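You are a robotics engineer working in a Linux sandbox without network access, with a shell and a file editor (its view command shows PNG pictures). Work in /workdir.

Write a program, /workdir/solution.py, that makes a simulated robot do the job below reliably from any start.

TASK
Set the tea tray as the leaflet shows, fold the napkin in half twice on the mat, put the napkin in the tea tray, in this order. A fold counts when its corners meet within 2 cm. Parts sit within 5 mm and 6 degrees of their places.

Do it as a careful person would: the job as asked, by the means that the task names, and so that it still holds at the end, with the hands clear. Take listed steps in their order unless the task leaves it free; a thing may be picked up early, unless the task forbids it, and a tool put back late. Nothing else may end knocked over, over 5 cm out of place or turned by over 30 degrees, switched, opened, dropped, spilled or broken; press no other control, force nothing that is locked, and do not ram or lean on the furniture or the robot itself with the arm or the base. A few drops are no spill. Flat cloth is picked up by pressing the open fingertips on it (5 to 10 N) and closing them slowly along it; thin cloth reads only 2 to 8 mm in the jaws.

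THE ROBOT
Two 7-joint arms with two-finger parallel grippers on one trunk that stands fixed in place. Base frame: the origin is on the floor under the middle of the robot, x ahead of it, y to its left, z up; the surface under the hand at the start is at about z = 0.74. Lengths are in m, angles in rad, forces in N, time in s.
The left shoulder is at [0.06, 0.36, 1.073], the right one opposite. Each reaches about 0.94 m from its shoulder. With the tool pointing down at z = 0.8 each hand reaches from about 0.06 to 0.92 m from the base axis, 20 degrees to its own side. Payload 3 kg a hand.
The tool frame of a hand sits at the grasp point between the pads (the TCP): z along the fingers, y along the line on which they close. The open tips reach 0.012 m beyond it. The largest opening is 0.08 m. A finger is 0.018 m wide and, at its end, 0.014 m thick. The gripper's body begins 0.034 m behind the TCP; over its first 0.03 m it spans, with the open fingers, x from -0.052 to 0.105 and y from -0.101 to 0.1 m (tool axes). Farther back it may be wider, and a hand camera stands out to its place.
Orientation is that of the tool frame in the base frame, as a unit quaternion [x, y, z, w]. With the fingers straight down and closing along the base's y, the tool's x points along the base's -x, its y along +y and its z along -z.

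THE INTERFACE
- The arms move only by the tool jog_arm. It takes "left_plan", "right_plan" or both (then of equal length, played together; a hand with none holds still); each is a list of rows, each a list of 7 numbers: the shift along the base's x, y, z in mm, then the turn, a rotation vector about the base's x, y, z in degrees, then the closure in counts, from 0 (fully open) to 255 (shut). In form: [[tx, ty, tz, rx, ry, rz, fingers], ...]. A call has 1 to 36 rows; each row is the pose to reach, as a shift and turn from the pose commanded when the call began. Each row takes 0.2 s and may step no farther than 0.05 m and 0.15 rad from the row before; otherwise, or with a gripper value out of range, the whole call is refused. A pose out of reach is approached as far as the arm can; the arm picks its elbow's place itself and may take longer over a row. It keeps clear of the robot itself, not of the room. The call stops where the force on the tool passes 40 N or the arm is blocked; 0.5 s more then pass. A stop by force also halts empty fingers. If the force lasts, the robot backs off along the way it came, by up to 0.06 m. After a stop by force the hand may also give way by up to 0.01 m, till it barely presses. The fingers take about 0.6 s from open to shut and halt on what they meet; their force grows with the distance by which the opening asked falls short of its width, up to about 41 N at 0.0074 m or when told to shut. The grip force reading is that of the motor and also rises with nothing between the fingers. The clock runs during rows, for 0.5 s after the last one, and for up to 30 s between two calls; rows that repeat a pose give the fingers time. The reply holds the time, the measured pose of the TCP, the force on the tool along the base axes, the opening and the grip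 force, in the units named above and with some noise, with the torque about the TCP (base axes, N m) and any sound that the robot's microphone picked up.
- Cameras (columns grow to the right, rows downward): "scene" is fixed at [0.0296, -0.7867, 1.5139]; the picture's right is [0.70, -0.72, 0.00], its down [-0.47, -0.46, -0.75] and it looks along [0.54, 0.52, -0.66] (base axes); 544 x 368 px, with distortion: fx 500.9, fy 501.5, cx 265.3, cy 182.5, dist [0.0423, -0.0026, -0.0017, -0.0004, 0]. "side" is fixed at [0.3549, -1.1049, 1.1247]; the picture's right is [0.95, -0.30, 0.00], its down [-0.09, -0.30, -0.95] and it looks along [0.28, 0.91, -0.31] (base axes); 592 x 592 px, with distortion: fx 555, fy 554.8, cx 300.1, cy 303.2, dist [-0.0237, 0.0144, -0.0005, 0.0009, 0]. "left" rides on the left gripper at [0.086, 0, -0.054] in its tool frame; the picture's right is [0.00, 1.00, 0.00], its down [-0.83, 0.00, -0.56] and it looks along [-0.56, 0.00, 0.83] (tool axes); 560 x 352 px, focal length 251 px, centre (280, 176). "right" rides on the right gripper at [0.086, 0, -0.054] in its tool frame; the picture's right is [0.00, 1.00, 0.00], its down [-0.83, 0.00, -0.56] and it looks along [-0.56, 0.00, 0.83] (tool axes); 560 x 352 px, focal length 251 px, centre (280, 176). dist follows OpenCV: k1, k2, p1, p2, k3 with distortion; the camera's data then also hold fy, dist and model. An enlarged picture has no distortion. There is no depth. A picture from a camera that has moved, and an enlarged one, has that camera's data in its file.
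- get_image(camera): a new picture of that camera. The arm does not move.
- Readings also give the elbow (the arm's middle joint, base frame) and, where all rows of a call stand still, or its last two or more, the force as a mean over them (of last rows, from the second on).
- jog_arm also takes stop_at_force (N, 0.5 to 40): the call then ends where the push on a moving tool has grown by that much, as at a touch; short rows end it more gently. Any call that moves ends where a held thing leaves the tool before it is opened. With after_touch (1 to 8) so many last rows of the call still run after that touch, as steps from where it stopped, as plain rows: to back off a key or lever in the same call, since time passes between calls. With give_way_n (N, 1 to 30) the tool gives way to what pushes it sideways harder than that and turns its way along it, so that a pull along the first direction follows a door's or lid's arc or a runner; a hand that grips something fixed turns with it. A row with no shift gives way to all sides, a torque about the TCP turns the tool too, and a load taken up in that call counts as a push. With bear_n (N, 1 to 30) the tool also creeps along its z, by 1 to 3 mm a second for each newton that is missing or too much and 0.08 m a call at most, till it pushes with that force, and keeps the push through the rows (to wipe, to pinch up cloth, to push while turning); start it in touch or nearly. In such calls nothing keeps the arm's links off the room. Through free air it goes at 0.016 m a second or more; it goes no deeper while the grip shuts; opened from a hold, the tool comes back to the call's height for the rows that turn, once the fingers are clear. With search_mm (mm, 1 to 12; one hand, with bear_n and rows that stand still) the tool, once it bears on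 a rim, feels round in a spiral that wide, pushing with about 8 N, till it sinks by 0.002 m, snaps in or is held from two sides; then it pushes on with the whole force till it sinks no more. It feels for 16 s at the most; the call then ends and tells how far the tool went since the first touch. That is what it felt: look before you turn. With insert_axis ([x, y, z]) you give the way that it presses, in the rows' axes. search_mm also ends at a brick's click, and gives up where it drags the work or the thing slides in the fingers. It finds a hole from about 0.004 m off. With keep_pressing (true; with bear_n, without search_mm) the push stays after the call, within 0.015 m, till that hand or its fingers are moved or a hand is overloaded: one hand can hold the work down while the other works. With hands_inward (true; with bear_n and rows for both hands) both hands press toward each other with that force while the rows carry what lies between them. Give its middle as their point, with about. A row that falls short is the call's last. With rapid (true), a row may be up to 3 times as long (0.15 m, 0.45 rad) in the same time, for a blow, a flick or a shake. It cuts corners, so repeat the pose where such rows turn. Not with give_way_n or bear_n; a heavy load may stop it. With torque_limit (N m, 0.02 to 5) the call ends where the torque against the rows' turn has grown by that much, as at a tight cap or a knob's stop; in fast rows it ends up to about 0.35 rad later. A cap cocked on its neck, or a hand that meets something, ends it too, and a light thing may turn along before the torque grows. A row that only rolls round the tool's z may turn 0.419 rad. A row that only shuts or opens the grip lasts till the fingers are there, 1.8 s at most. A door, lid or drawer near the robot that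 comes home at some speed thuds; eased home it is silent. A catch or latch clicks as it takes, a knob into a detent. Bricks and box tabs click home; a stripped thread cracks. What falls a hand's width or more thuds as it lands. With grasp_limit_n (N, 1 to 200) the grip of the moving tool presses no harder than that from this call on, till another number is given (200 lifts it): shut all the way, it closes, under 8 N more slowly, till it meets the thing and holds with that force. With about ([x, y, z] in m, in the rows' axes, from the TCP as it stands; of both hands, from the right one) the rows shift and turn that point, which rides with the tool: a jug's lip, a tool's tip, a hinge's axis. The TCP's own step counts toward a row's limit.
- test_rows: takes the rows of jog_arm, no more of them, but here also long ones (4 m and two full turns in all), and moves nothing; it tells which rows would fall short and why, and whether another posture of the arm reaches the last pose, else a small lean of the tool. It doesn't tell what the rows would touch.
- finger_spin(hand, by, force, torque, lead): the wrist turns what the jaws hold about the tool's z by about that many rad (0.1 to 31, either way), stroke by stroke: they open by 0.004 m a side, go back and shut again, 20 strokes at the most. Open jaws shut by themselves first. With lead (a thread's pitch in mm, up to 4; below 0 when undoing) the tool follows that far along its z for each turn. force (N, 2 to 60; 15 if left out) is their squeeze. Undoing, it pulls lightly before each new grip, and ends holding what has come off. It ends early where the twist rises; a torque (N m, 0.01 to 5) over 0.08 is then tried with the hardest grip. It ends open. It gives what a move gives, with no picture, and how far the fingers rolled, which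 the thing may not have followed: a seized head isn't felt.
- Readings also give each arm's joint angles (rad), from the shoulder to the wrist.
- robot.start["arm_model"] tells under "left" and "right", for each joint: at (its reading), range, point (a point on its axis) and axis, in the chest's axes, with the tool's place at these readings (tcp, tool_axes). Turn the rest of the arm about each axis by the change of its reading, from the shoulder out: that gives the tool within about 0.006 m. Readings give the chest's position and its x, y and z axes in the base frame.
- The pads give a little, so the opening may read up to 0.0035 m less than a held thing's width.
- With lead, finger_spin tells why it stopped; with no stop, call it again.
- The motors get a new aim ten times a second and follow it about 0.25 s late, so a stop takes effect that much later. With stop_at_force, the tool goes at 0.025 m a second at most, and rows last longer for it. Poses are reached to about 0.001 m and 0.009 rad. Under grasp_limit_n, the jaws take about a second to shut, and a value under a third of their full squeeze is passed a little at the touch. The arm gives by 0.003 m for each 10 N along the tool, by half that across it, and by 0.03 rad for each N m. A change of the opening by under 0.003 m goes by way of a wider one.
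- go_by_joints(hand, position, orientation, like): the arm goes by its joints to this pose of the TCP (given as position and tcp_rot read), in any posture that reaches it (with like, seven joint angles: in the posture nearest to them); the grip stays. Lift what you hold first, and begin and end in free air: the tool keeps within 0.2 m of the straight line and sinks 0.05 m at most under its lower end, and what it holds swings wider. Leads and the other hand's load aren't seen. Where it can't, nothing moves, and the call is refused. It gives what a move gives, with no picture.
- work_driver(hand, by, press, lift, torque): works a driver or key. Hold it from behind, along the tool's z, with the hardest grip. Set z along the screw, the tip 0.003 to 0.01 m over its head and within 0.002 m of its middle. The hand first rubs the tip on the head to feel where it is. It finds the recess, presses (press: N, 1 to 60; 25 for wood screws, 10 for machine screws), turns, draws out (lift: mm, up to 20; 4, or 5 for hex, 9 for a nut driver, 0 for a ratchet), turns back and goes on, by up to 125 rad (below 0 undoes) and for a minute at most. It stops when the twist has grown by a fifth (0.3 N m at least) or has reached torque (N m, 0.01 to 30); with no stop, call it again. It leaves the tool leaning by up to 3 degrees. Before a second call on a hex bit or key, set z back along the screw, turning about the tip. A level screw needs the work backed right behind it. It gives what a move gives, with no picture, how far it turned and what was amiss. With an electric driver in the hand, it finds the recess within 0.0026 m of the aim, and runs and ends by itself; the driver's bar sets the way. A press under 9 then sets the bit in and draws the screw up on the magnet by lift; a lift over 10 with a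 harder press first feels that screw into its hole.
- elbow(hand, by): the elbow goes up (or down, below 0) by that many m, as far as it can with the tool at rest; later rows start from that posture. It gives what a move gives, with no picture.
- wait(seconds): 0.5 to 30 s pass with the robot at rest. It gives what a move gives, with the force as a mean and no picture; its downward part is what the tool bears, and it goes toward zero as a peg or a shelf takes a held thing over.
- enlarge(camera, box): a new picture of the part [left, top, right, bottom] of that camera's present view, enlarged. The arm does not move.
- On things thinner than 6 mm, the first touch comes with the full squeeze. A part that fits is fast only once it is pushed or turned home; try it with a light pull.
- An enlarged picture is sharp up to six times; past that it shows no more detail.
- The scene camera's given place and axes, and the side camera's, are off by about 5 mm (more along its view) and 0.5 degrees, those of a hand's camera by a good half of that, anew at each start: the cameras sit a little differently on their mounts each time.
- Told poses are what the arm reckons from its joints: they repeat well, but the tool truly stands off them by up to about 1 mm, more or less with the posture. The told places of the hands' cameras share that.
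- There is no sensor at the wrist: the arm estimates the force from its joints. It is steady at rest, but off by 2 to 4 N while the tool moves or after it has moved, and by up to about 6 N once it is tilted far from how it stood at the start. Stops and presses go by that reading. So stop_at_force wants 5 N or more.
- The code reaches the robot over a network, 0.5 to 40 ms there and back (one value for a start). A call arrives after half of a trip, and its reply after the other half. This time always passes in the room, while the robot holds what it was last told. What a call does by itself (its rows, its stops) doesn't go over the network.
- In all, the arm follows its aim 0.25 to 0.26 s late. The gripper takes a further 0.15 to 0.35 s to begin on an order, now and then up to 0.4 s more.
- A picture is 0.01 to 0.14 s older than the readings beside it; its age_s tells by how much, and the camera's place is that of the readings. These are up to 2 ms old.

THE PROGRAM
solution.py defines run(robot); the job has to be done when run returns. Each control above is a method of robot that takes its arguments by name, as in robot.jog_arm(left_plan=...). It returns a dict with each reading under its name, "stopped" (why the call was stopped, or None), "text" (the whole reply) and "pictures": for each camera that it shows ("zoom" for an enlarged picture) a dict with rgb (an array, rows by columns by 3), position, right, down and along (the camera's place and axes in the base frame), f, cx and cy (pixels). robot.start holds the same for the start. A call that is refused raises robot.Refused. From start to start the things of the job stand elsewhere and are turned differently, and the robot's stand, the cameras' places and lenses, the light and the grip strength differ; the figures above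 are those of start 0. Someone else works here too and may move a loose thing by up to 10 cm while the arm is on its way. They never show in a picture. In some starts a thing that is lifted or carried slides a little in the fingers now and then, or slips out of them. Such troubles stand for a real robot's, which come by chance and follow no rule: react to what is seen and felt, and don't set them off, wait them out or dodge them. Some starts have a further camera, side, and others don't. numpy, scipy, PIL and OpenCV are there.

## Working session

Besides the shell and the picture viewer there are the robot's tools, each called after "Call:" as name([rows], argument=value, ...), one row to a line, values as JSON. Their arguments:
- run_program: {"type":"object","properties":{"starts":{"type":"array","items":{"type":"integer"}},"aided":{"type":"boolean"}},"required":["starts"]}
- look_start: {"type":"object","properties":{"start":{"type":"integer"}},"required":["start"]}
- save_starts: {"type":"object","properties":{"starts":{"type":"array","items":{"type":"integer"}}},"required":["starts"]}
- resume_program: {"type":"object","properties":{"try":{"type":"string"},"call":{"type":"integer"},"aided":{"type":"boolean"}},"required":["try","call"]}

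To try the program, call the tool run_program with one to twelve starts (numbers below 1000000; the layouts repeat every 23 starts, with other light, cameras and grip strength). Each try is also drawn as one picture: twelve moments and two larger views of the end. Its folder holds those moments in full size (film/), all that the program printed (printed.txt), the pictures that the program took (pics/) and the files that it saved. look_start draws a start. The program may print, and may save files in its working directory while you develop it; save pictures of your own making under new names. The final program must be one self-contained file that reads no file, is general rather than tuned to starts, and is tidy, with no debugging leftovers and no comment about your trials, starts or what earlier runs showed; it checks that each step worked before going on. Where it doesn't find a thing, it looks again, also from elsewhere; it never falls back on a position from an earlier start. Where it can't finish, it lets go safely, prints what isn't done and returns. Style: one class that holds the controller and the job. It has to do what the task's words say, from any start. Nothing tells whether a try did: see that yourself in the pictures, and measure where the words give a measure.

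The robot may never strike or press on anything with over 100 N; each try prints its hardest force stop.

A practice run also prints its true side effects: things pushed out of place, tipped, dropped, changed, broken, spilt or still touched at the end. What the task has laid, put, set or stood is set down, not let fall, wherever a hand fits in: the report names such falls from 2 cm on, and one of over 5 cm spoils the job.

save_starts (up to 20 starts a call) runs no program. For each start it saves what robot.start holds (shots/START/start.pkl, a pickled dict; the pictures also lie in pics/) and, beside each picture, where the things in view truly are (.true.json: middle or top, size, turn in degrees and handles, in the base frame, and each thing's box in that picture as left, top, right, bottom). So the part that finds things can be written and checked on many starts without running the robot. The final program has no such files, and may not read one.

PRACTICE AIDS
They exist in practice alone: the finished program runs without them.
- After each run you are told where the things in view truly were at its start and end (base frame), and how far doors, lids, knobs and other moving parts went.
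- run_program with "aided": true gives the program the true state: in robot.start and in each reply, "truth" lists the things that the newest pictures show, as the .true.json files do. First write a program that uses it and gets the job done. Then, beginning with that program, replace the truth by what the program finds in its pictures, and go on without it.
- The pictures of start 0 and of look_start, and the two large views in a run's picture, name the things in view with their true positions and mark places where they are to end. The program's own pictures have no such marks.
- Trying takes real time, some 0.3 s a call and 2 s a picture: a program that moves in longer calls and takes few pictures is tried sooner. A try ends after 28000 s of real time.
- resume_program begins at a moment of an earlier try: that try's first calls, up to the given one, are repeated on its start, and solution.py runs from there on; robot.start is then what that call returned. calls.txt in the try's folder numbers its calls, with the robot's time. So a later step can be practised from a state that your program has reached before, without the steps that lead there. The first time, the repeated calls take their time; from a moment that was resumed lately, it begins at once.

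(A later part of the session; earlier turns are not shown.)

```bash
cd /workdir; cat src/7_cloth.py
```

```text
    # ---------------------------------------------------------------- planning a lay

    def assignments(self, name):
        """The ways to give the holds of a lay to the hands."""
        return [(self.tray_hand,)] if name == "carry" else list(itertools.permutations(HANDS, len(LAYS[name]["holds"])))

    @staticmethod
    def handy(hand, xy, yaw):
        """The yaw, taken round to where the wrist has its range at that place."""
        return wrap(yaw, heading(xy - SHOULDER[hand][:2]) - 45 * SIDE[hand])

    @staticmethod
    def crowding(room, wanted=0.015):
        return 20 * np.maximum(wanted - room, 0) + 200 * np.maximum(min(wanted, 0) - room, 0)

    def pinches(self, name, hold, hand, grips, wanted=0.015):
        """The poses, by flip and tilt, in which the hand can take the grips (x, y, yaw), and what each costs."""
        lay, xy = LAYS[name], grips[..., None, None, :2]
        tilts, flips = vec(*lay["tilts"][hold]), vec(*lay["flips"])[:, None]
        yaw = self.handy(hand, xy, grips[..., None, None, 2] + flips)
        poses = pose(xy, PINCH_Z, yaw, tilts[:, None] * unit(yaw), lay["opening"])
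        return poses, self.crowding(self.slack({hand: poses}), wanted) + 0.0002 * ((tilts - tilts[0]) ** 2 + flips)

    def footprint(self, name, sites):
        """Points of the napkin as it lies after the lay at these sites."""
        back, front, half = LAYS[name]["covers"]
        x, y = grid(np.linspace(back, front, 5), np.linspace(-half, half, 5))
        return placed(sites[..., None, :], np.c_[x, y, 0 * x])[..., :2]

    def sites(self, name):
        """The best frames (x, y, yaw) for a lay, with their costs: on the mat, clear of things, good for the next grips."""
        lay = LAYS[name]
        to_end = (-np.mean(lay["covers"][:2]), 0, 0)
        if name == "carry":
            return placed(placed(self.tray, [[*COMPARTMENT, turn] for turn in (90, -90)]), to_end), np.zeros(2)
        if name not in self.best_sites:
            x, y, yaw = grid(np.linspace(-0.12, 0.08, 11), np.linspace(-0.15, 0.15, 11), np.arange(0, 360, 15))
            sites = placed(placed(self.mat, np.c_[x, y, yaw]), to_end)
            cloth = self.footprint(name, sites)
            overhang = np.maximum((abs((cloth - self.mat[:2]) @ axes(self.mat[2]).T) - self.mat_half).max(-1) + 0.015, 0)
            off_table = np.maximum(self.table[0] - cloth, cloth - self.table[1]).max(-1)
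            room = np.minimum(self.room(at_height(cloth, CLOTH_Z + 0.01)), -off_table).min(-1)
            costs = ((6 if lay["exact"] else 2) * (overhang.max(-1) + 3 * overhang.mean(-1))
                     + 0.5 * self.crowding(room, 0.04) + 0.3 * np.hypot(x, y))
            best = np.argsort(costs)[:1500]
            sites, costs = sites[best], costs[best] + self.strain(name, sites[best])
            best = np.argsort(costs)[:600]
            sites, costs = sites[best], costs[best]
            costs += 1.5 * self.ease(lay["then"][0], placed(sites[:, None], lay["then"][1:]), 0.028)
            best = np.argsort(costs)[:200]
            self.best_sites[name] = sites[best], costs[best] - self.strain(name, sites[best])
        return self.best_sites[name]

    def strain(self, name, sites):
        """What the hardest end of the lay's way costs the hands at each site."""
        lay, costs = LAYS[name], {}
        ends = vec(lay["way"][0], lay["way"][-1])
        for (hold, (aside, yaw)), hand in itertools.product(enumerate(lay["holds"]), HANDS):
            places = placed(sites[:, None, None], [(x, aside, yaw) for x in ends[:, 0]])
            yaws = self.handy(hand, places[..., :2], places[..., 2] + vec(*lay["flips"])[:, None])
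            costs[hold, hand] = self.leaned(hand, pose(places, ends[:, 1], yaws), lay["tilts"][hold][:1])[1].max(-1).min(-1)
        return np.min([sum(costs[pair] for pair in enumerate(hands)) for hands in self.assignments(name)], 0)

    def ease(self, name, grips, wanted):
        """What it costs to have the hands just over each of these sets of grips."""
        return np.min([self.first_poses(name, hands, grips, wanted)[1].min((-1, -2)) for hands in self.assignments(name)], 0)

    def leaned(self, hand, poses, tilts):
        """The poses, each with the lean that suits it best, and what they cost; near the mat level tips are best."""
        along = [tilt * unit(poses[..., 3]) for tilt in tilts]
        outward = normed(poses[..., :2] - SHOULDER[hand][:2])
        leans = np.stack(along + [along[0] + angle * outward for angle in (12, 22, 32, 44)], -2)
        options = pose(poses[..., None, :2], poses[..., None, 2], poses[..., None, 3], leans, 0)
        uneven = abs((leans * unit(options[..., 3] + 90)).sum(-1)) * (options[..., 2] < 0.78)
        costs = self.crowding(self.slack({hand: options})) + 0.0001 * length(leans - along[0][..., None, :]) ** 2 + 0.02 * uneven
        return pick_along(options, costs.argmin(-1)), costs.min(-1)

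    def plan_lay(self, name, choices):
        """The best of the choices (cost, grips) for a lay: its site and each hand's poses from the pinch on; or None."""
        lay, options = LAYS[name], []
        if not choices:
            return None
        sites, site_costs = self.sites(name)
        for (cost, grips), hands in itertools.product(choices, self.assignments(name)):
            starts, start_costs = self.first_poses(name, hands, grips)
            if start_costs.min() > 1.2:
                continue
            swing = wrap(sites[:, 2] - 90 - heading(grips[-1, :2] - grips[0, :2])) if len(hands) == 2 else 0 * site_costs
            totals, ways = (cost + site_costs + 2e-5 * swing ** 2)[:, None, None] + start_costs, []
            for hold, hand in enumerate(hands):
                aside, yaw = lay["holds"][hold]
                aside = np.sign(aside) * min(abs(aside), length(grips[0, :2] - grips[-1, :2]) / 2 + lay["widen"])
                places = placed(sites[:, None], [(x, aside, yaw) for x, _ in lay["way"]])[:, None]
                twist = wrap(sites[:, 2] + yaw - grips[hold, 2] - swing)
                first = starts[hand][:, 0, 3] if hold == 0 else starts[hand][0, :, 3]
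                yaws = (first + (swing + twist)[:, None])[..., None]
                if len(hands) == 1:
                    yaws = self.handy(hand, places[..., -1:, :2], yaws)
                way, costs = self.leaned(hand, pose(places, vec(*lay["way"])[:, 1], yaws), lay["tilts"][hold])
                totals = totals + np.expand_dims(costs.max(-1), 2 - hold)
                ways.append(way)
            if len(hands) == 2:
                both = np.broadcast_arrays(ways[0][:, :, None], ways[1][:, None])
                totals += self.crowding(self.slack(dict(zip(hands, both))).min(-1), 0.008)
            else:
                room = self.slack({hands[0]: ways[0], OTHER[hands[0]]: self.rest(OTHER[hands[0]])}, apart=0.04)
                totals += self.crowding(room.min(-1), 0.008)[..., None]
            for site, *flips in np.transpose(np.unravel_index(np.argsort(totals, None)[:8], totals.shape)):
                options.append((totals[(site, *flips)], sites[site], grips,
                                {hand: [starts[hand][tuple(flips)], *ways[hold][site, flips[hold]]] for hold, hand in enumerate(hands)}))
        plans = []
        for cost, site, grips, ways in sorted(options, key=lambda option: option[0])[:16]:
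            ways = self.lifted(name, ways)
            rows = self.rows({hand: way[0] for hand, way in ways.items()}, ways, 0.1, 30)
            plans.append(dict(cost=cost + self.crowding(self.slack(rows).min(), 0.005), site=site, grips=grips, ways=ways,
                              done=False))
        return min((plan for plan in plans if plan["cost"] < 7), key=lambda plan: plan["cost"], default=None)

    def first_poses(self, name, hands, grips, wanted=0.015):
        """The best poses for taking the grips, and their costs, by the flip of the first hand and of the second."""
        poses, costs = {}, 0
        for hold, hand in enumerate(hands):
            own, own_costs = self.pinches(name, hold, hand, grips[..., hold, :], wanted)
            others = (-3, -1) if hold == 0 else (-4, -2)
            poses[hand] = np.expand_dims(own, (others[0] - 1, others[1] - 1))
            costs = costs + np.expand_dims(own_costs, others)
        shape = (*costs.shape[:-2], -1)
        together = self.crowding(self.apart(*(self.arm(hand, own) for hand, own in poses.items())), 0.004) if len(hands) == 2 else 0
        poses = {hand: np.broadcast_to(own, (*costs.shape, 7)).reshape(*shape, 7) for hand, own in poses.items()}
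        costs = (costs + together).reshape(shape)
        return {hand: pick_along(own, costs.argmin(-1)) for hand, own in poses.items()}, costs.min(-1)

    def lifted(self, name, ways):
        """The ways with the poses that lead from the pinch up to where the napkin hangs, turning about the hands' middle."""
        ends = np.array([way[:2] for way in ways.values()])
        middles, spans = ends[..., :2].mean(0), ends[0, :, :2] - ends[-1, :, :2]
        swing = wrap(heading(spans[1]) - heading(spans[0]))
        shares = vec(0, 0, 0.2, 0.4, 0.6, 0.8)
        heights = vec(0.2, 0.9, 1, 1, 1, 1) if LAYS[name]["exact"] else vec(0.1, 0.4, 0.7, 0.9, 1, 1)
        line = np.interp(shares, (0, 1), length(spans))[:, None] * unit(heading(spans[0]) + shares * swing)
        result = {}
        for hold, (hand, way) in enumerate(ways.items()):
            xy = middles[0] + shares[:, None] * (middles[1] - middles[0]) + (0.5 - hold) * line
            poses = pose(xy, way[0][2] + heights * (way[1][2] - way[0][2]), way[0][3] + shares * (way[1][3] - way[0][3]))
            result[hand] = np.array([way[0], *self.leaned(hand, poses, [way[0][4:6] @ unit(way[0][3])])[0], *way[1:]])
        return result
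```

```bash
cd /workdir; cat src/7_fold.py src/8_run.py
```

```text
    # ---------------------------------------------------------------- handling the napkin

    def lay(self, name, cloth, choices):
        """Pinches the napkin by the best of the choices, lifts it and lays it down.

        Returns None if no choice is in reach; else the plan, in which "done" tells whether it was carried out.
        """
        plan = self.plan_lay(name, choices)
        if not plan:
            return None
        lay, ways = LAYS[name], plan["ways"]
        sweeps = {hand: lay["sweep"] * lay["opening"] / 2000 * unit(grip[2] - yaw)
                  for hand, grip, (_, yaw) in zip(ways, plan["grips"], lay["holds"])}
        self.travel({**{hand: self.rest(hand) for hand in HANDS},
                     **{hand: self.within_reach(hand, shifted(way[0], z=0.095)) for hand, way in ways.items()}}, low=0.86)
        downs, bare = {}, set()
        for hand, way in ways.items():
            near = self.flatten(self.picture(hand), way[0][:2], 0.2)
            offset = self.offset(cloth, near, way[0][:2], lay["exact"])
            if offset is None:
                return plan
            downs[hand] = shifted(way[0], offset + sweeps[hand])
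            pads = placed(downs[hand][[0, 1, 3]], [(0, side * (0.005 + lay["opening"] / 2000), 0) for side in (-1, 1)])
            if not (self.read(near, pads[None, :, :2])[..., 0] > 0.5).any():
                bare.add(hand)
        if self.pinch(downs, sweeps, bare, dict(zip(ways, lay["thick"]))):
            plan["done"] = self.draw(self.rows(self.aim, {hand: way[1:] for hand, way in ways.items()}, lay["speed"]))
        if plan["done"]:
            self.napkin = self.footprint(name, plan["site"])
        self.let_go(list(ways), plan["done"] * lay["leave"] * unit(plan["site"][2]), lay["press"])
        return plan

    def draw(self, rows):
        """Carries the cloth along the rows; tells whether it got to the end.

        It goes on after a slip, and with the hands nearer together if the cloth is taut; after a bump it goes back.
        """
        reached = 0
        for _ in range(6):
            stopped = self.play({hand: own[reached:] for hand, own in rows.items()})
            if not stopped:
                return True
            reached += np.argmin(sum(length(own[reached:, :3] - self.aim[hand][:3]) for hand, own in rows.items()))
            across = normed(self.aim["right"][:3] - self.aim["left"][:3])
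            taut = len(rows) == 2 and min(SIDE[hand] * across @ self.now[hand + "_force"] for hand in rows) > 4
            if taut:
                inward = normed(rows["right"][:, :2] - rows["left"][:, :2])
                rows = {hand: shifted(own, 0.018 * SIDE[hand] * inward) for hand, own in rows.items()}
            self.move({hand: [own[reached]] for hand, own in rows.items()}, 0.1)
            if not taut and "left the tool" not in stopped:
                break
        self.play({hand: own[reached::-1] for hand, own in rows.items()})
        return False

    def offset(self, cloth, near, at, exact):
        """How far from `at` a close view shows that spot of the napkin; None if the napkin has been moved."""
        steps = np.arange(-0.045, 0.046, 0.003)
        offsets = np.stack(grid(steps, steps), -1)
        shows, red = np.nan_to_num(self.read(cloth, at + offsets[None])[0]).T
        score, place = self.fit_patch(near, vec(*at, 0), offsets, red, shows, ((0.006, 2), (0.0012, 0.5)))
        if score > 0.55:
            return place[:2] - at
        there = np.nanmean(self.read(near, at + 0.3 * offsets[None])[..., 0]) > 0.3
        return np.zeros(2) if there and not exact else None

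    def skimming(self, poses, gap):
        """The poses at the height where the fingertips pass that far above the mat."""
        along, across = (np.radians(abs((poses[..., 4:6] * unit(poses[..., 3] + turn)).sum(-1))) for turn in (0, 90))
        tips = 0.012 * np.cos(np.hypot(along, across)) + 0.009 * np.sin(along) + (0.014 + poses[..., 6] / 2000) * np.sin(across)
        return shifted(poses, z=MAT_Z + tips + gap - poses[..., 2])

    def pinch(self, downs, sweeps, bare, thick):
        """Presses the open fingers on the cloth and closes them along it; tells whether all hands hold enough of it.

        The hands in `bare` stand astride a narrow end, and close just above the mat.
        """
        for attempt in range(3):
            self.move({hand: [self.skimming(down, 0.05), self.skimming(down, 0.012)] for hand, down in downs.items()}, 0.1)
            for hand, down in downs.items():
                self.touch(hand, self.skimming(down, 0.0015 - 0.0004 * attempt if hand in bare else -0.003)[2], 5)
            shares = np.r_[0, np.linspace(0, 1, 8), 1, 1, 1]
            rows = {hand: shifted(self.aim[hand], -shares[:, None] * sweeps[hand], opening=(1 - shares) * down[6])
                    for hand, down in downs.items()}
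            pressing = {hand: own for hand, own in rows.items() if hand not in bare}
            if pressing and not self.play(pressing, bear_n=7, insert_axis=[0, 0, -1], grasp_limit_n=200):
                rows = {hand: own for hand, own in rows.items() if hand in bare}
            for hand, own in rows.items():
                own[:, 2] = max(self.aim[hand][2], self.skimming(own[0], 0.0007)[2])
                own[:, 6] = np.minimum(own[:, 6], 1000 * self.width(hand))
            if rows:
                self.play(rows, grasp_limit_n=200)
            downs = {hand: shifted(down, opening=down[6] + 5) for hand, down in downs.items() if not thick[hand] < self.width(hand) < 0.02}
            if not downs:
                return True
            self.play({hand: shifted(self.aim[hand], z=0.002 + 0 * shares, opening=shares * down[6]) for hand, down in downs.items()})
        return False

    def let_go(self, hands, shift, press):
        """Opens the hands, if asked to with the tips on the cloth so that they spread its pleat, and takes them up."""
        shares = np.r_[np.linspace(0, 1, 6), 1]
        rows = {hand: shifted(self.aim[hand], shares[:, None] * shift, opening=46 * shares) for hand in hands}
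        if press:
            rows = {hand: self.skimming(own, 0.0009) for hand, own in rows.items()}
            self.move({hand: [own[0]] for hand, own in rows.items()}, 0.03)
        self.play(rows)
        self.rise(hands, 0.09)

    def stroke(self, lines):
        """Slides shut fingertips over the cloth along one line (from, to) or two at once; tells whether they reach."""
        yaw, tilt = grid(np.arange(0, 360, 15), (0, 11, 22, 32, -12, -24, -34, -44))
        options = []
        for hands in itertools.permutations(HANDS, len(lines)):
            ways, costs = {hand: self.rest(hand) for hand in HANDS}, np.zeros((1, 1))
            for hand, (start, end) in zip(hands, lines):
                yaws = self.handy(hand, start, yaw)
                poses = pose(np.array([start, start, end])[:, None], vec(0.06, 0, 0)[:, None] + PINCH_Z, yaws, tilt[:, None] * unit(yaws), 0)
                own = (self.crowding(self.slack({hand: poses}).min(0)) + 0.0002 * tilt ** 2
                       + 0.0005 * abs(yaws - self.rest(hand)[3]) - 0.2 * SIDE[hand] * start[1])
                best = np.expand_dims(np.argsort(own)[:20], HANDS.index(OTHER[hand]))
                ways[hand], costs = poses[:, best], costs + own[best]
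            ways = dict(zip(HANDS, np.broadcast_arrays(*ways.values())))
            costs = costs + self.crowding(self.slack(ways, apart=0.04 * (len(lines) == 1)).min(0))
            best = np.unravel_index(costs.argmin(), costs.shape)
            options.append((costs[best], {hand: ways[hand][(slice(None), *best)] for hand in hands}))
        cost, ways = min(options, key=lambda option: option[0])
        if cost > 1.2:
            return False
        self.travel({**{hand: self.rest(hand) for hand in HANDS}, **{hand: way[0] for hand, way in ways.items()}})
        self.move({hand: [self.skimming(way[1], 0.009)] for hand, way in ways.items()}, 0.1)
        for hand, way in ways.items():
            self.touch(hand, self.skimming(way[1], -0.005)[2], 5)
        self.move({hand: [shifted(self.aim[hand], (way[2] - way[1])[:2])] for hand, way in ways.items()}, 0.04,
                  bear_n=5, insert_axis=[0, 0, -1])
        self.rise(list(ways), 0.06)
        return True

    # ---------------------------------------------------------------- spreading the napkin out

    def spread_out(self):
        """Works the napkin open till it lies flat enough to be folded; returns the view of it."""
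        strokes, stretched, last, tried = 0, [], None, 0
        for _ in range(26):
            cloth = self.look_at_napkin()
            share = cloth["area"] / NAPKIN ** 2
            if share > max(0.97 - 0.03 * tried, 0.83) and self.middles(cloth):
                return cloth
            if share > 0.7 and strokes < (7 if share > 0.93 else 4 if last == "square" or share > 0.88 else 2):
                strokes, tried = strokes + 1, tried + 1
                if self.smooth(cloth, stretched) or self.recentre(cloth):
                    continue
            if last == "sheet" and self.part_layers(cloth):
                last = None
                continue
            strokes, stretched = 0, []
            last = next((name for name, choices in self.ways_to_open(cloth) if self.lay(name, cloth, choices)), None)
        raise RuntimeError("the napkin could not be spread out")

    def smooth(self, cloth, stretched):
        """Pulls the worse diagonal long from both ends; one that is in `stretched` already is dragged by its better end."""
        quad = self.quad(cloth)
        good, bad = min((sorted(quad[first::2], key=lambda tip: -tip["score"]) for first in (0, 1)),
                        key=lambda ends: length(ends[0]["at"] - ends[1]["at"]) + 0.02 * ends[1]["score"])
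        way, short = normed(good["at"] - bad["at"]), max(0.467 - length(good["at"] - bad["at"]), 0)
        a, b = (tip["at"] + 0.022 * tip["inward"] for tip in (good, bad))
        if all(abs(way @ done) < 0.7 for done in stretched):
            stretched.append(way)
            pull = (short / 2 + 0.008) * way
            options = [[(a, a + (1 + share) * pull), (b, b - (1 - share) * pull)] for share in (0, -1, 1)]
        else:
            stretched.clear()
            pull = min(0.1, 2 * short + 0.025) * way
            options = [[(a, a + pull)], [(a, a + 0.6 * pull)], [(b, b - pull)]]
        return any(map(self.stroke, options))

    def recentre(self, cloth):
        """Drags a napkin that lies open to the place where the hands work on it best."""
        site = self.sites("sheet")[0][0]
        starts = np.array([tip["at"] + 0.03 * tip["inward"] for tip in self.quad(cloth)])
        arms = starts - starts.mean(0)
        ends = self.footprint("sheet", site).mean(0) + arms @ axes(wrap(site[2] + 45 - heading(arms[0] - arms[2]), 0, 90))
        lines = sorted(zip(starts, ends), key=lambda line: (line[0] - line[1]) @ (line[0] - starts.mean(0)))
        return length(ends - starts).max() > 0.025 and (self.stroke(lines[:2]) or self.stroke(lines[:1]))

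    def triangle(self, cloth):
        """The two ends of the outline's longest span and the point farthest from it, each with the way into the cloth."""
        inside = cloth["inside"]
        hull = cv2.convexHull(inside.astype(np.float32))[:, 0].astype(float)
        spans = length(hull[:, None] - hull)
        ends = hull[list(np.unravel_index(spans.argmax(), spans.shape))]
        heights = abs((hull - ends[0]) @ unit(heading(ends[1] - ends[0]) + 90))
        tips = [dict(at=tip, inward=normed(inside[length(inside - tip) < 0.05].mean(0) - tip)) for tip in (*ends, hull[heights.argmax()])]
        return tips, spans.max() > 0.39, heights.max() > 0.17

    def part_layers(self, cloth):
        """Where the napkin is doubled along a diagonal, draws the upper tip off the lower one."""
        (_, _, apex), long, high = self.triangle(cloth)
        start = apex["at"] + 0.055 * apex["inward"]
        return long and high and cloth["area"] < 0.6 * NAPKIN ** 2 and self.stroke([(start, start - 0.08 * apex["inward"])])

    def ways_to_open(self, cloth):
        """The lays that may open the napkin further, the most promising first, each with its choices of grips."""
        def grip(tip):
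            inward = normed(tip["edges"].sum(0)) if "edges" in tip else tip["inward"]
            return vec(*(tip["at"] + 0.036 * inward), heading(inward))

        corners = [dict(corner, cost=4 * (0.9 - corner["score"])) for corner in cloth["corners"] if corner["score"] > 0.68]
        pairs = []
        for mixed, plain in itertools.permutations(corners, 2):
            differ = mixed["begins"] != plain["begins"]
            if np.ptp(mixed["begins"]) > 0 and differ.sum() == 1 and length(mixed["at"] - plain["at"]) < NAPKIN + 0.02:
                pairs.append((mixed["cost"] + plain["cost"], (mixed, plain) if differ[1] else (plain, mixed)))
        tips, long, high = self.triangle(cloth)
        if long:
            ends = np.array([tip["at"] for tip in tips[:2]])
            sides = [corner for corner in corners if 0.12 < min(length(corner["at"] - ends)) and max(length(corner["at"] - ends)) < NAPKIN + 0.02]
            for side, end in itertools.product(sides or [dict(tips[2], cost=0.6)] * int(high), tips[:2]):
                bulk_on_right = (end["at"] - side["at"]) @ unit(grip(side)[2] + 90) > 0
                pairs.append((side["cost"] + 0.4, (side, end) if bulk_on_right else (end, side)))
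        if cloth["area"] > 0.55 * NAPKIN ** 2:
            quad, pairs, choices = self.quad(cloth), [], []
            for index in range(4):
                before, a, b, after = (quad[index - back] for back in (3, 2, 1, 0))
                cost = 4 * (0.9 - max(a["score"], b["score"])) + 1.5 * (0.9 - min(a["score"], b["score"])) + 12 * abs(0.32 - length(a["at"] - b["at"]))
                along = normed(b["at"] - a["at"])
                sides = normed(after["at"] - b["at"]), normed(before["at"] - a["at"])
                pairs.append((cost, (b, a)))
                choices.append((cost, np.array([[*(tip["at"] + 0.024 * (side - sign * along)), heading(side) + 90 * sign]
                                                for tip, side, sign in zip((b, a), sides, (1, -1))])))
            if cloth["area"] > 0.66 * NAPKIN ** 2:
                yield "square", choices
        yield "sheet", [(cost, np.array([grip(tip) for tip in pair])) for cost, pair in sorted(pairs, key=lambda pair: pair[0])[:4]]
        if long:
            yield "triangle", [(0, np.array([grip(tip) for tip in pair])) for pair in (tips[:2], tips[1::-1])]
        yield "rope", [(tip.get("cost", 1.5), grip(tip)[None]) for tip in corners + tips]
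        inner = cloth["inside"][np.argsort(length(cloth["inside"] - vec(0.55, self.mat[1])))[len(cloth["inside"]) // 20]]
        yield "rope", [(0, vec(*inner, yaw)[None]) for yaw in (0, 60, 120)]

    # ---------------------------------------------------------------- folding the napkin

    def fold_first(self, cloth):
        """Lifts the flat napkin by the middles of two opposite edges and lays it down doubled; returns the fold or None.

        The grips are a little off the middle, so that the lower layer shows and the next pinch can take both.
        """
        options = [option for a, b, begins in self.middles(cloth) for option in ((a, b, self.next_corner(begins, 2)), (b, a, begins))]
        choices = [(0, np.array([placed(left, (0.009, 0.022, 90)), placed(right, (-0.009, 0.022, 90))])) for left, right, _ in options]
        plan = self.lay("first", cloth, choices)
        if not plan:
            self.recentre(cloth)
        if not plan or not plan["done"]:
            return None
        begins = next(option[2] for option, (_, grips) in zip(options, choices) if grips is plan["grips"])
        return dict(facing=plan["site"][2], begins=begins, long=NAPKIN)

    def trim(self, fold):
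        """Slides the top layer of the doubled napkin till its corners fit and the lower edge shows; returns the fold or None."""
        for _ in range(5):
            fold = self.read_fold(self.look_at_napkin(), fold)
            if not fold:
                return None
            gaps, frame = fold["gaps"], axes(fold["facing"])
            misses = np.c_[gaps[:, 0] + vec(0.004, 0.008, 0.004), np.full(3, gaps[1, 1]) * vec(1, 0, 1)]
            excess = length(misses) - vec(0.009, 0.004, 0.009)
            if excess.max() < 0:
                break
            index = np.argmax(excess)
            start = fold["tops"][index] + vec(0.024, 0.024 * (index - 1)) @ frame
            if not self.stroke([(start, start + (misses[index] + 0.001 * normed(misses[index])) @ frame)]):
                break
        return fold

    def fold_second(self, fold):
        """Lifts the doubled napkin by the middles of its fold and of its open edge and lays it down; returns the fold or None."""
        cloth, facing = fold["cloth"], fold["facing"]
        begins, frame = self.next_corner(fold["begins"], -1), axes(facing)
        _, far = self.fit_plaid(cloth, vec(*(fold["tops"][1] + NAPKIN / 2 * frame[0]), facing - 90), begins,
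                                (-0.033, 0.033), (-0.06, -0.024), 0.009)
        near = fold["tops"][1] + vec(0.02, fold["gaps"][1, 1] / 2) @ frame
        grips = np.array([[*(self.border(cloth, far[:2] - 0.04 * frame[0], facing) - INSET * frame[0]), facing + 180],
                          [*(self.border(cloth, near, facing + 180) + 0.007 * frame[0]), facing]])
        plan = self.lay("second", cloth, [(0, grips + vec(*(0.004 * frame[1]), 0))])
        return dict(facing=plan["site"][2], begins=begins, long=NAPKIN / 2) if plan and plan["done"] else None

    def stow(self, fold):
        """Takes the folded napkin by the middle of its last fold and lays it in the tray; returns the fold or None."""
        cloth, facing = fold["cloth"], fold["facing"]
        nose = self.border(cloth, fold["tops"][::2].mean(0) + 0.125 * unit(facing), facing)
        plan = self.lay("carry", cloth, [(0, vec(*(nose - 0.022 * unit(facing)), facing + 90)[None])])
        return dict(fold, facing=plan["site"][2]) if plan and plan["done"] else None

    def place_napkin(self):
        fold = self.fold_first(self.spread_out())
        fold = fold and self.trim(fold)
        fold = fold and self.fold_second(fold)
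        fold = fold and self.read_fold(self.look_at_napkin(), fold)
        fold = fold and self.stow(fold)
        fold = fold and self.read_fold(self.look_at_napkin(), fold)

    def run(self):
        self.survey()
        self.set_tray()
        self.place_napkin()


def run(robot):
    TeaTrayJob(robot).run()
```

```bash
cd /workdir; cat src/6_cloth_see.py src/3_see.py
```

```text
    # ---------------------------------------------------------------- seeing the napkin

    def flatten(self, picture, centre, half):
        """The picture laid on the mat: where it shows the napkin, and how red that is there."""
        points = self.plane(centre, (half, half), CELL, CLOTH_Z)
        shows = self.sample(picture, self.napkin_pixels(picture), points)
        red = self.sample(picture, np.clip(picture["colour"][..., 0] + 0.1, 0, 0.9), points)
        return dict(points=points[..., :2], layers=np.dstack([shows, red]))

    def look_at_napkin(self, hands=HANDS, height=0.48):
        """A view of the whole napkin from above, with its outline and the corners that lie clear."""
        for attempt in range(6):
            if not len(self.napkin):
                self.search(attempt)
                continue
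            middle = (self.napkin.min(0) + self.napkin.max(0)) / 2
            ring = unit(np.arange(0, 360, 15))
            cover = self.napkin[np.argmax(self.napkin @ ring.T, 0)] + (0.05 + 0.02 * attempt) * ring
            cloth = self.flatten(self.view(hands, middle, cover, height + 0.025 * attempt), middle, 0.4)
            shows = cloth["layers"][..., 0]
            pieces = self.blobs((shows > 0.5) & (self.room(at_height(cloth["points"], 0.78), ["tray"]) > 0.004), 1500)
            self.napkin = cloth["points"][pieces[0]][::40] if pieces else np.zeros((0, 2))
            if not pieces:
                continue
            if attempt >= 2 or not (self.morph(pieces[0], cv2.MORPH_DILATE, 3) & np.isnan(shows)).any():
                return self.describe(cloth, ndimage.binary_fill_holes(pieces[0]))
        raise RuntimeError("the napkin was not found")

    def describe(self, cloth, mask):
        shows = cloth["layers"][..., 0]
        shows[...] = np.where(np.isnan(shows), np.nan, mask)
        cloth.update(inside=cloth["points"][mask], area=mask.sum() * CELL ** 2, tips=self.tips(cloth))
        corners = [self.fit_corner(cloth, *tip) for tip in cloth["tips"]]
        cloth["corners"] = []
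        for corner in sorted(corners, key=lambda corner: -corner["score"]):
            if corner["score"] > 0.55 and all(length(corner["at"] - other["at"]) > 0.02 for other in cloth["corners"]):
                cloth["corners"].append(corner)
        return cloth

    @staticmethod
    def quad(cloth):
        """The four points of the outline that span the most, anticlockwise: place, way into the cloth and score as a corner."""
        inside = cloth["inside"]
        hull = cv2.convexHull(inside.astype(np.float32))[:, 0].astype(float)
        cross = np.outer(hull[:, 0], hull[:, 1]) - np.outer(hull[:, 1], hull[:, 0])
        triangles = cross[:, :, None] + cross[None] + cross.T[:, None]
        i, j = np.unravel_index(np.argmax(triangles.max(2) - triangles.min(2)), cross.shape)
        result = []
        for tip in hull[[i, triangles[i, j].argmin(), j, triangles[i, j].argmax()]]:
            near = [corner for corner in cloth["corners"] if length(corner["at"] - tip) < 0.14 * (corner["score"] - 0.45)]
            inward = normed(inside[length(inside - tip) < 0.04].mean(0) - tip)
            result.append(dict(near[0], inward=normed(near[0]["edges"].sum(0))) if near else dict(at=tip, inward=inward, score=0.4))
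        return result

    def tips(self, cloth):
        """The points at which the outline juts out, each with the direction that leads into the cloth."""
        shows, radius = cloth["layers"][..., 0], int(0.024 / CELL)
        mask = shows > 0.5
        disc = cv2.getStructuringElement(cv2.MORPH_ELLIPSE, (2 * radius + 1,) * 2) / (np.pi * radius ** 2)
        share = cv2.filter2D(np.nan_to_num(shows), -1, disc)
        rim = mask & ~self.morph(mask, cv2.MORPH_ERODE, 1) & (share < 0.4)
        inside, tips = cloth["points"][mask], []
        for point in cloth["points"][rim][np.argsort(share[rim])]:
            if all(length(point - tip) > 0.025 for tip, _ in tips):
                tips.append((point, normed(inside[length(inside - point) < 0.04].mean(0) - point)))
        return tips[:12]

    @staticmethod
    def read(cloth, points):
        """The view's layers at points of the mat, given as rows by columns."""
        cells = ((points - cloth["points"][0, 0]) / CELL).astype(np.float32)
        return cv2.remap(cloth["layers"], cells[..., 1], cells[..., 0], cv2.INTER_LINEAR, borderValue=(np.nan,) * 4)

    @staticmethod
    def plaid(material):
        """How red the napkin is at these places, measured from its white corner."""
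        white = np.clip(0.5 + (PLAID / 6 - abs(wrap(material - PLAID / 6, 0, PLAID))) / 0.003, 0, 1)
        return (1 - 0.7 * white[..., 0]) * (1 - 0.7 * white[..., 1])

    def fit_patch(self, cloth, place, offsets, red, inside, stages):
        """Moves a patch, given as offsets from a place (x, y, angle), to where it fits best: (score, place)."""
        known = np.isfinite(inside)
        plain = inside > 0.5
        red = normed(red[plain] - red[plain].mean())
        for reach, swing in stages:
            places = place + np.stack(grid(*[np.linspace(-r, r, 7) for r in (*np.broadcast_to(reach, 2), swing)]), -1)
            places[:, :2] = place[:2] + (places[:, :2] - place[:2]) @ axes(place[2])
            points = places[:, None, :2] + offsets[:, :1] * unit(places[:, 2])[:, None] + offsets[:, 1:] * unit(places[:, 2] + 90)[:, None]
            shows, seen = np.moveaxis(self.read(cloth, points), -1, 0)
            seen = np.nan_to_num(seen[:, plain], nan=0.45)
            wrong = np.nan_to_num(abs(shows - inside), nan=0.3)
            scores = normed(seen - seen.mean(1, keepdims=True)) @ red - wrong[:, plain].mean(1)
            if (known & ~plain).any():
                scores -= 0.8 * wrong[:, known & ~plain].mean(1)
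            place = places[np.argmax(scores)]
        return scores.max(), place

    def fit_corner(self, cloth, tip, inward):
        """The napkin's corner that fits a tip best: its place, its two edges and where in the plaid they begin."""
        steps = np.r_[-0.009, -0.006, -0.003, np.arange(0.002, 0.047, 0.003)]
        offsets = np.stack(grid(steps, steps), -1)
        inside = (offsets > 0).all(1).astype(float)
        fits = []
        for begins in itertools.product((0, PLAID / 3), repeat=2):
            fits.append((*self.fit_patch(cloth, vec(*tip, heading(inward) - 45), offsets, self.plaid(offsets + begins), inside,
                                         ((0.006, 21), (0.002, 6))), begins))
        score, place, begins = max(fits, key=lambda fit: fit[0])
        return dict(score=score, at=place[:2], edges=axes(place[2]), begins=vec(*begins))

    def fit_plaid(self, cloth, place, begins, along, across, reach):
        """Moves a place (x, y, angle) that stands for a corner of the plaid till the checks in a box beside it fit."""
        offsets = np.stack(grid(np.arange(*along, 0.003), np.arange(*across, 0.003)), -1)
        return self.fit_patch(cloth, place, offsets, self.plaid(offsets + begins), np.ones(len(offsets)),
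                              ((reach, 9), (0.003, 3), (0.001, 1)))

    @staticmethod
    def next_corner(begins, steps=1):
        """Where in the plaid the edges begin at the corner that comes so many steps later, anticlockwise."""
        for _ in range(steps % 4):
            begins = vec(begins[1], PLAID / 3 - begins[0])
        return begins

    def border(self, cloth, start, way):
        """The point at which a strip that leads that way from the start leaves the cloth."""
        along, aside = np.arange(0, 0.07, 0.0005), np.linspace(-0.012, 0.012, 9)
        strip = start + aside[:, None, None] * unit(way + 90) + along[:, None] * unit(way)
        return start + 0.0005 * np.median(np.nansum(self.read(cloth, strip)[..., 0], 1)) * unit(way)

    def middles(self, cloth):
        """The middles of opposite edges that lie flat, found by counting the checks from a clear corner.

        Each entry holds both middles (x, y, the edge's direction) and where in the plaid the first edge begins.
        """
        found = []
        for corner, back in itertools.product([tip for tip in self.quad(cloth) if tip["score"] > 0.8], (0, 1)):
            begins, places = self.next_corner(corner["begins"], -back), [vec(*corner["at"], heading(corner["edges"][0]) - 90 * back)]
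            for along, across in [(checks * (1 - 2 * back), 0) for checks in (1.0, 2.0, 2.0)] + [(0, 2.0)] * 5:
                score, place = self.fit_plaid(cloth, placed(places[-1], (along * PLAID, across * PLAID, 0)), begins, (-0.03, 0.03),
                                              (-0.042, -0.006) if across else (0.006, 0.042), 0.006)
                if score < 0.6:
                    break
                places.append(place)
            else:
                pair = places[3], places[-1] + vec(0, 0, 180)
                misses = [length(self.border(cloth, placed(place, (0, 0.03, 0))[:2], place[2] - 90) - place[:2]) for place in pair]
                central = length((pair[0] + pair[1])[:2] / 2 - cloth["inside"].mean(0)) < 0.028
                if central and max(misses) < 0.0045 and all(length(place[:2] - other[0][:2]) > 0.05 for place in pair for other in found):
                    found.append((*pair, begins))
        return found

    def read_fold(self, cloth, fold):
        """Measures a folded napkin, given roughly which way its fold faces and how its top layer's plaid begins.

        Returns None if it hasn't that shape. Else the fold gains, for the left end, the middle and the right end
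        of the open edge: the top layer's places there, and the gaps (along, aside) to the layer under it.
        """
        tips = np.array([tip["at"] for tip in self.quad(cloth)])
        tips = np.roll(tips, -np.argmax(tips @ unit(fold["facing"] + 45)), 0)
        sides = np.roll(tips, -1, 0) - tips
        if (abs(length(sides) - np.tile([NAPKIN / 2, fold["long"]], 2)) > 0.045).any():
            return None
        facing = heading(sides[3] - sides[1] + (sides[2] - sides[0]) @ axes(90)) - 90
        frame, tops, gaps, scores, widths = axes(facing), [], [], [], []
        for index, side in ((1, 1), (2, -1)):
            inner = tips[index] + vec(0.03, -0.03 * side) @ frame
            outer = self.border(cloth, inner, facing + 180) + self.border(cloth, inner, facing + 90 * side) - inner
            score, top = self.fit_plaid(cloth, vec(*(outer + vec(0.01, -0.008 * side) @ frame), facing + 90 * (index - 2)),
                                        self.next_corner(fold["begins"], index - 2), (0.004, 0.046), (0.004, 0.046), 0.012)
            own = top[2] - 90 * (index - 2)
            inner = top[:2] + vec(0.022, -0.022 * side) @ axes(own)
            gaps.append([(length(self.border(cloth, inner, own + turn) - inner) - 0.023) * sign for turn, sign in ((180, -1), (90 * side, side))])
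            widths.append(2 * (self.border(cloth, top[:2] + vec(0.125, -0.045 * side) @ frame, facing) - top[:2]) @ frame[0] - NAPKIN)
            tops.append(top[:2])
            scores.append(score)
        _, middle = self.fit_plaid(cloth, vec(*np.mean(tops, 0), facing - 90), self.next_corner(fold["begins"], -1),
                                   (-0.033, 0.033), (0.004, 0.04), 0.011)
        inner = middle[:2] + 0.022 * frame[0]
        aside = gaps[0][1] + gaps[1][1]
        gaps.insert(1, [0.023 - length(self.border(cloth, inner, facing + 180) - inner), aside])
        tops.insert(1, middle[:2])
        return dict(fold, facing=facing, tops=np.array(tops), gaps=np.array(gaps), widths=vec(*widths), scores=vec(*scores), cloth=cloth)

    # ---------------------------------------------------------------- pictures

    def picture(self, hand, around=None):
        """A picture of that hand's camera, enlarged to the points `around` if there are any."""
        tool = Rotation.from_quat(self.now[hand + "_tcp_rot"]).as_matrix()
        box = None
        if around is not None:
            nominal = dict(hand=hand, tool=tool, position=self.now[hand + "_position"] + tool @ CAMERA_PLACE,
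                           axes=tool @ CAMERA_AXES, f=251.0, centre=vec(280, 176))
            pixels = self.pixels(nominal, np.reshape(around, (-1, 3)))
            box = np.r_[np.maximum(pixels.min(0), 0), np.minimum(pixels.max(0), [560, 352])].astype(int)
        if box is None or min(box[2:] - box[:2]) < 30:
            raw = self.call("get_image", camera=hand)["pictures"][hand]
        else:
            raw = self.call("enlarge", camera=hand, box=box.tolist())["pictures"]["zoom"]
        return self.develop(hand, raw)

    def develop(self, hand, raw):
        rgb = np.asarray(raw["rgb"], np.float32)
        logs = np.log(cv2.GaussianBlur(rgb, (0, 0), 0.9) + 4)
        colour = np.dstack([logs[..., 0] - logs[..., 1], logs[..., 2] - logs[..., 1], logs[..., 1]])
        if hand not in self.wood:
            woody = colour[(abs(colour[..., 0] - 0.18) < 0.16) & (abs(colour[..., 1] + 0.47) < 0.25)]
            self.wood[hand] = np.median(woody[woody[:, 2] > np.percentile(woody[:, 2], 40)], 0)
        picture = dict(hand=hand, tool=Rotation.from_quat(self.now[hand + "_tcp_rot"]).as_matrix(),
                       position=vec(*raw["position"]), axes=np.array([raw["right"], raw["down"], raw["along"]]).T,
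                       f=raw["f"], centre=vec(raw["cx"], raw["cy"]), rgb=rgb, colour=colour - self.wood[hand])
        balls = []
        for side in HANDS:
            place = shifted(self.measured(side), opening=1000 * self.width(side))
            centres, radii, _ = self.arm(side, place[None])
            count = FINGERS if side == hand else None
            balls.append(np.c_[centres[0], np.minimum(1.5 * radii, radii + 0.015)][:count])
            if self.load[side]:
                radius, height, _ = PARTS[self.load[side]]
                balls.append([[*(place[:3] - UP * drop), 1.45 * radius] for drop in (0, height - 0.025)])
        picture["clear"] = ~self.hidden(picture, np.concatenate(balls))
        return picture

    def hidden(self, picture, balls):
        """The pixels that the balls (x, y, z, radius) cover."""
        height, width = picture["rgb"].shape[:2]
        origin, rays = self.rays(picture, np.stack(np.meshgrid(np.arange(2, width, 4), np.arange(2, height, 4)), -1))
        offsets = balls[:, :3] - origin
        depths = normed(rays) @ offsets.T
        covered = (depths > 0) & (length(offsets) ** 2 - depths ** 2 < balls[:, 3] ** 2)
        return cv2.resize(covered.any(-1).astype(np.uint8), (width, height), interpolation=cv2.INTER_NEAREST) > 0

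    def camera(self, picture):
        """The camera's place and axes, corrected for how it sits on its mount."""
        mount, tool = self.mount[picture["hand"]], picture["tool"]
        return picture["position"] + tool @ mount[:3], Rotation.from_rotvec(tool @ mount[3:]).as_matrix() @ picture["axes"]

    def pixels(self, picture, points):
        origin, frame = self.camera(picture)
        local = (points - origin) @ frame
        return local[..., :2] / np.maximum(local[..., 2:], 1e-3) * picture["f"] + picture["centre"]

    def rays(self, picture, pixels):
        origin, frame = self.camera(picture)
        return origin, at_height((pixels - picture["centre"]) / picture["f"], 1.0) @ frame.T

    def on_plane(self, picture, pixels, z):
        origin, rays = self.rays(picture, pixels)
        return origin[:2] + rays[..., :2] * ((z - origin[2]) / np.minimum(rays[..., 2], -1e-3))[..., None]

    def sample(self, picture, layer, points):
        """The layer's values where the points (rows by columns) show; NaN where they are out of sight."""
        pixels = (self.pixels(picture, points) - 0.5).astype(np.float32)
        values = cv2.remap(layer.astype(np.float32), pixels, None, cv2.INTER_LINEAR, borderMode=cv2.BORDER_REPLICATE)
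        values[cv2.remap(picture["clear"].astype(np.uint8), pixels, None, cv2.INTER_NEAREST) == 0] = np.nan
        return values

    @staticmethod
    def plane(centre, half, step, z, angle=0.0):
        """A level grid of points; its first index runs along `angle`."""
        offsets = np.stack(np.meshgrid(*[np.arange(-h, h + step / 2, step) for h in half], indexing="ij"), -1)
        return at_height(centre[:2] + offsets @ axes(angle), z)

    @staticmethod
    def blobs(mask, least=1):
        """The connected parts of a mask, the largest first."""
        count, labels, stats, _ = cv2.connectedComponentsWithStats(mask.astype(np.uint8))
        order = 1 + np.argsort(-stats[1:count, cv2.CC_STAT_AREA])
        return [labels == label for label in order if stats[label, cv2.CC_STAT_AREA] >= least]

    @staticmethod
    def morph(mask, operation, radius):
        disc = cv2.getStructuringElement(cv2.MORPH_ELLIPSE, (2 * int(radius) + 1,) * 2)
        return cv2.morphologyEx(mask.astype(np.uint8), operation, disc) > 0

    @staticmethod
    def outline(place, half, count=40):
        """Points along the sides of a rectangle at place (x, y, yaw), and their outward normals."""
        frame, along = axes(place[2]), np.linspace(-0.93, 0.93, count)[:, None]
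        sides = [(sign * frame[i], half[i], half[1 - i] * frame[1 - i]) for i in (0, 1) for sign in (1, -1)]
        return (np.concatenate([place[:2] + distance * normal + along * side for normal, distance, side in sides]),
                np.repeat([side[0] for side in sides], count, 0))

    def viewpoint(self, hand, target, cover, height, other):
        """A pose from which the hand's camera looks down on the target from about that height and sees the `cover`."""
        yaw, lean, aside = grid(np.arange(-210, 211, 15), (-30, -22, -12, 0), np.linspace(-0.4, 0.4, 9))
        skew = np.degrees(np.arctan(aside)) - 23 - lean
        poses = pose((0, 0), 0, yaw, lean[:, None] * unit(yaw))
        eye, tool = at_height(target[:2] - (aside * height)[:, None] * unit(yaw), TABLE_Z + height), self.turn(poses)
        poses[:, :3] = eye - tool.apply(CAMERA_PLACE)
        local = (cover - eye[:, None]) @ (tool.as_matrix() @ CAMERA_AXES)
        right, down = abs(local[..., 0]) / local[..., 2], local[..., 1] / local[..., 2]
        unseen = np.maximum.reduce([right - 1.08, abs(down) - 0.68, np.minimum(-down - 0.33, right - 0.3), 0 * down])
        cost = (4 * np.maximum(0.025 - self.slack({hand: poses, OTHER[hand]: other}), 0) + 0.012 * (aside / 0.2) ** 2
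                + 0.0001 * (skew ** 2 + abs(yaw - self.aim[hand][3])) + 0.03 * length(poses[:, :3] - self.aim[hand][:3])
                + unseen.max(1))
        return cost.min(), poses[np.argmin(cost)]

    def view(self, hands, target, cover, height, enlarged=True):
        """Looks down on the target and the points round it with the hand that suits best; the other steps aside."""
        options, cover = [], at_height(cover, MAT_Z)
        for hand in hands:
            other = OTHER[hand]
            aside = {other: self.rest(other)} if length(self.aim[other][:2] - target[:2]) < 0.42 else {}
            if aside and length(aside[other][:2] - target[:2]) < 0.42:
                aside[other][2] += 0.08
            cost, goal = self.viewpoint(hand, target, cover, height, aside.get(other, self.aim[other]))
            options.append((cost, hand, {hand: shifted(goal, opening=0 if self.load[hand] else 80), **aside}))
        _, hand, goals = min(options, key=lambda option: option[0])
        self.travel(goals)
        return self.picture(hand, cover if enlarged else None)
```

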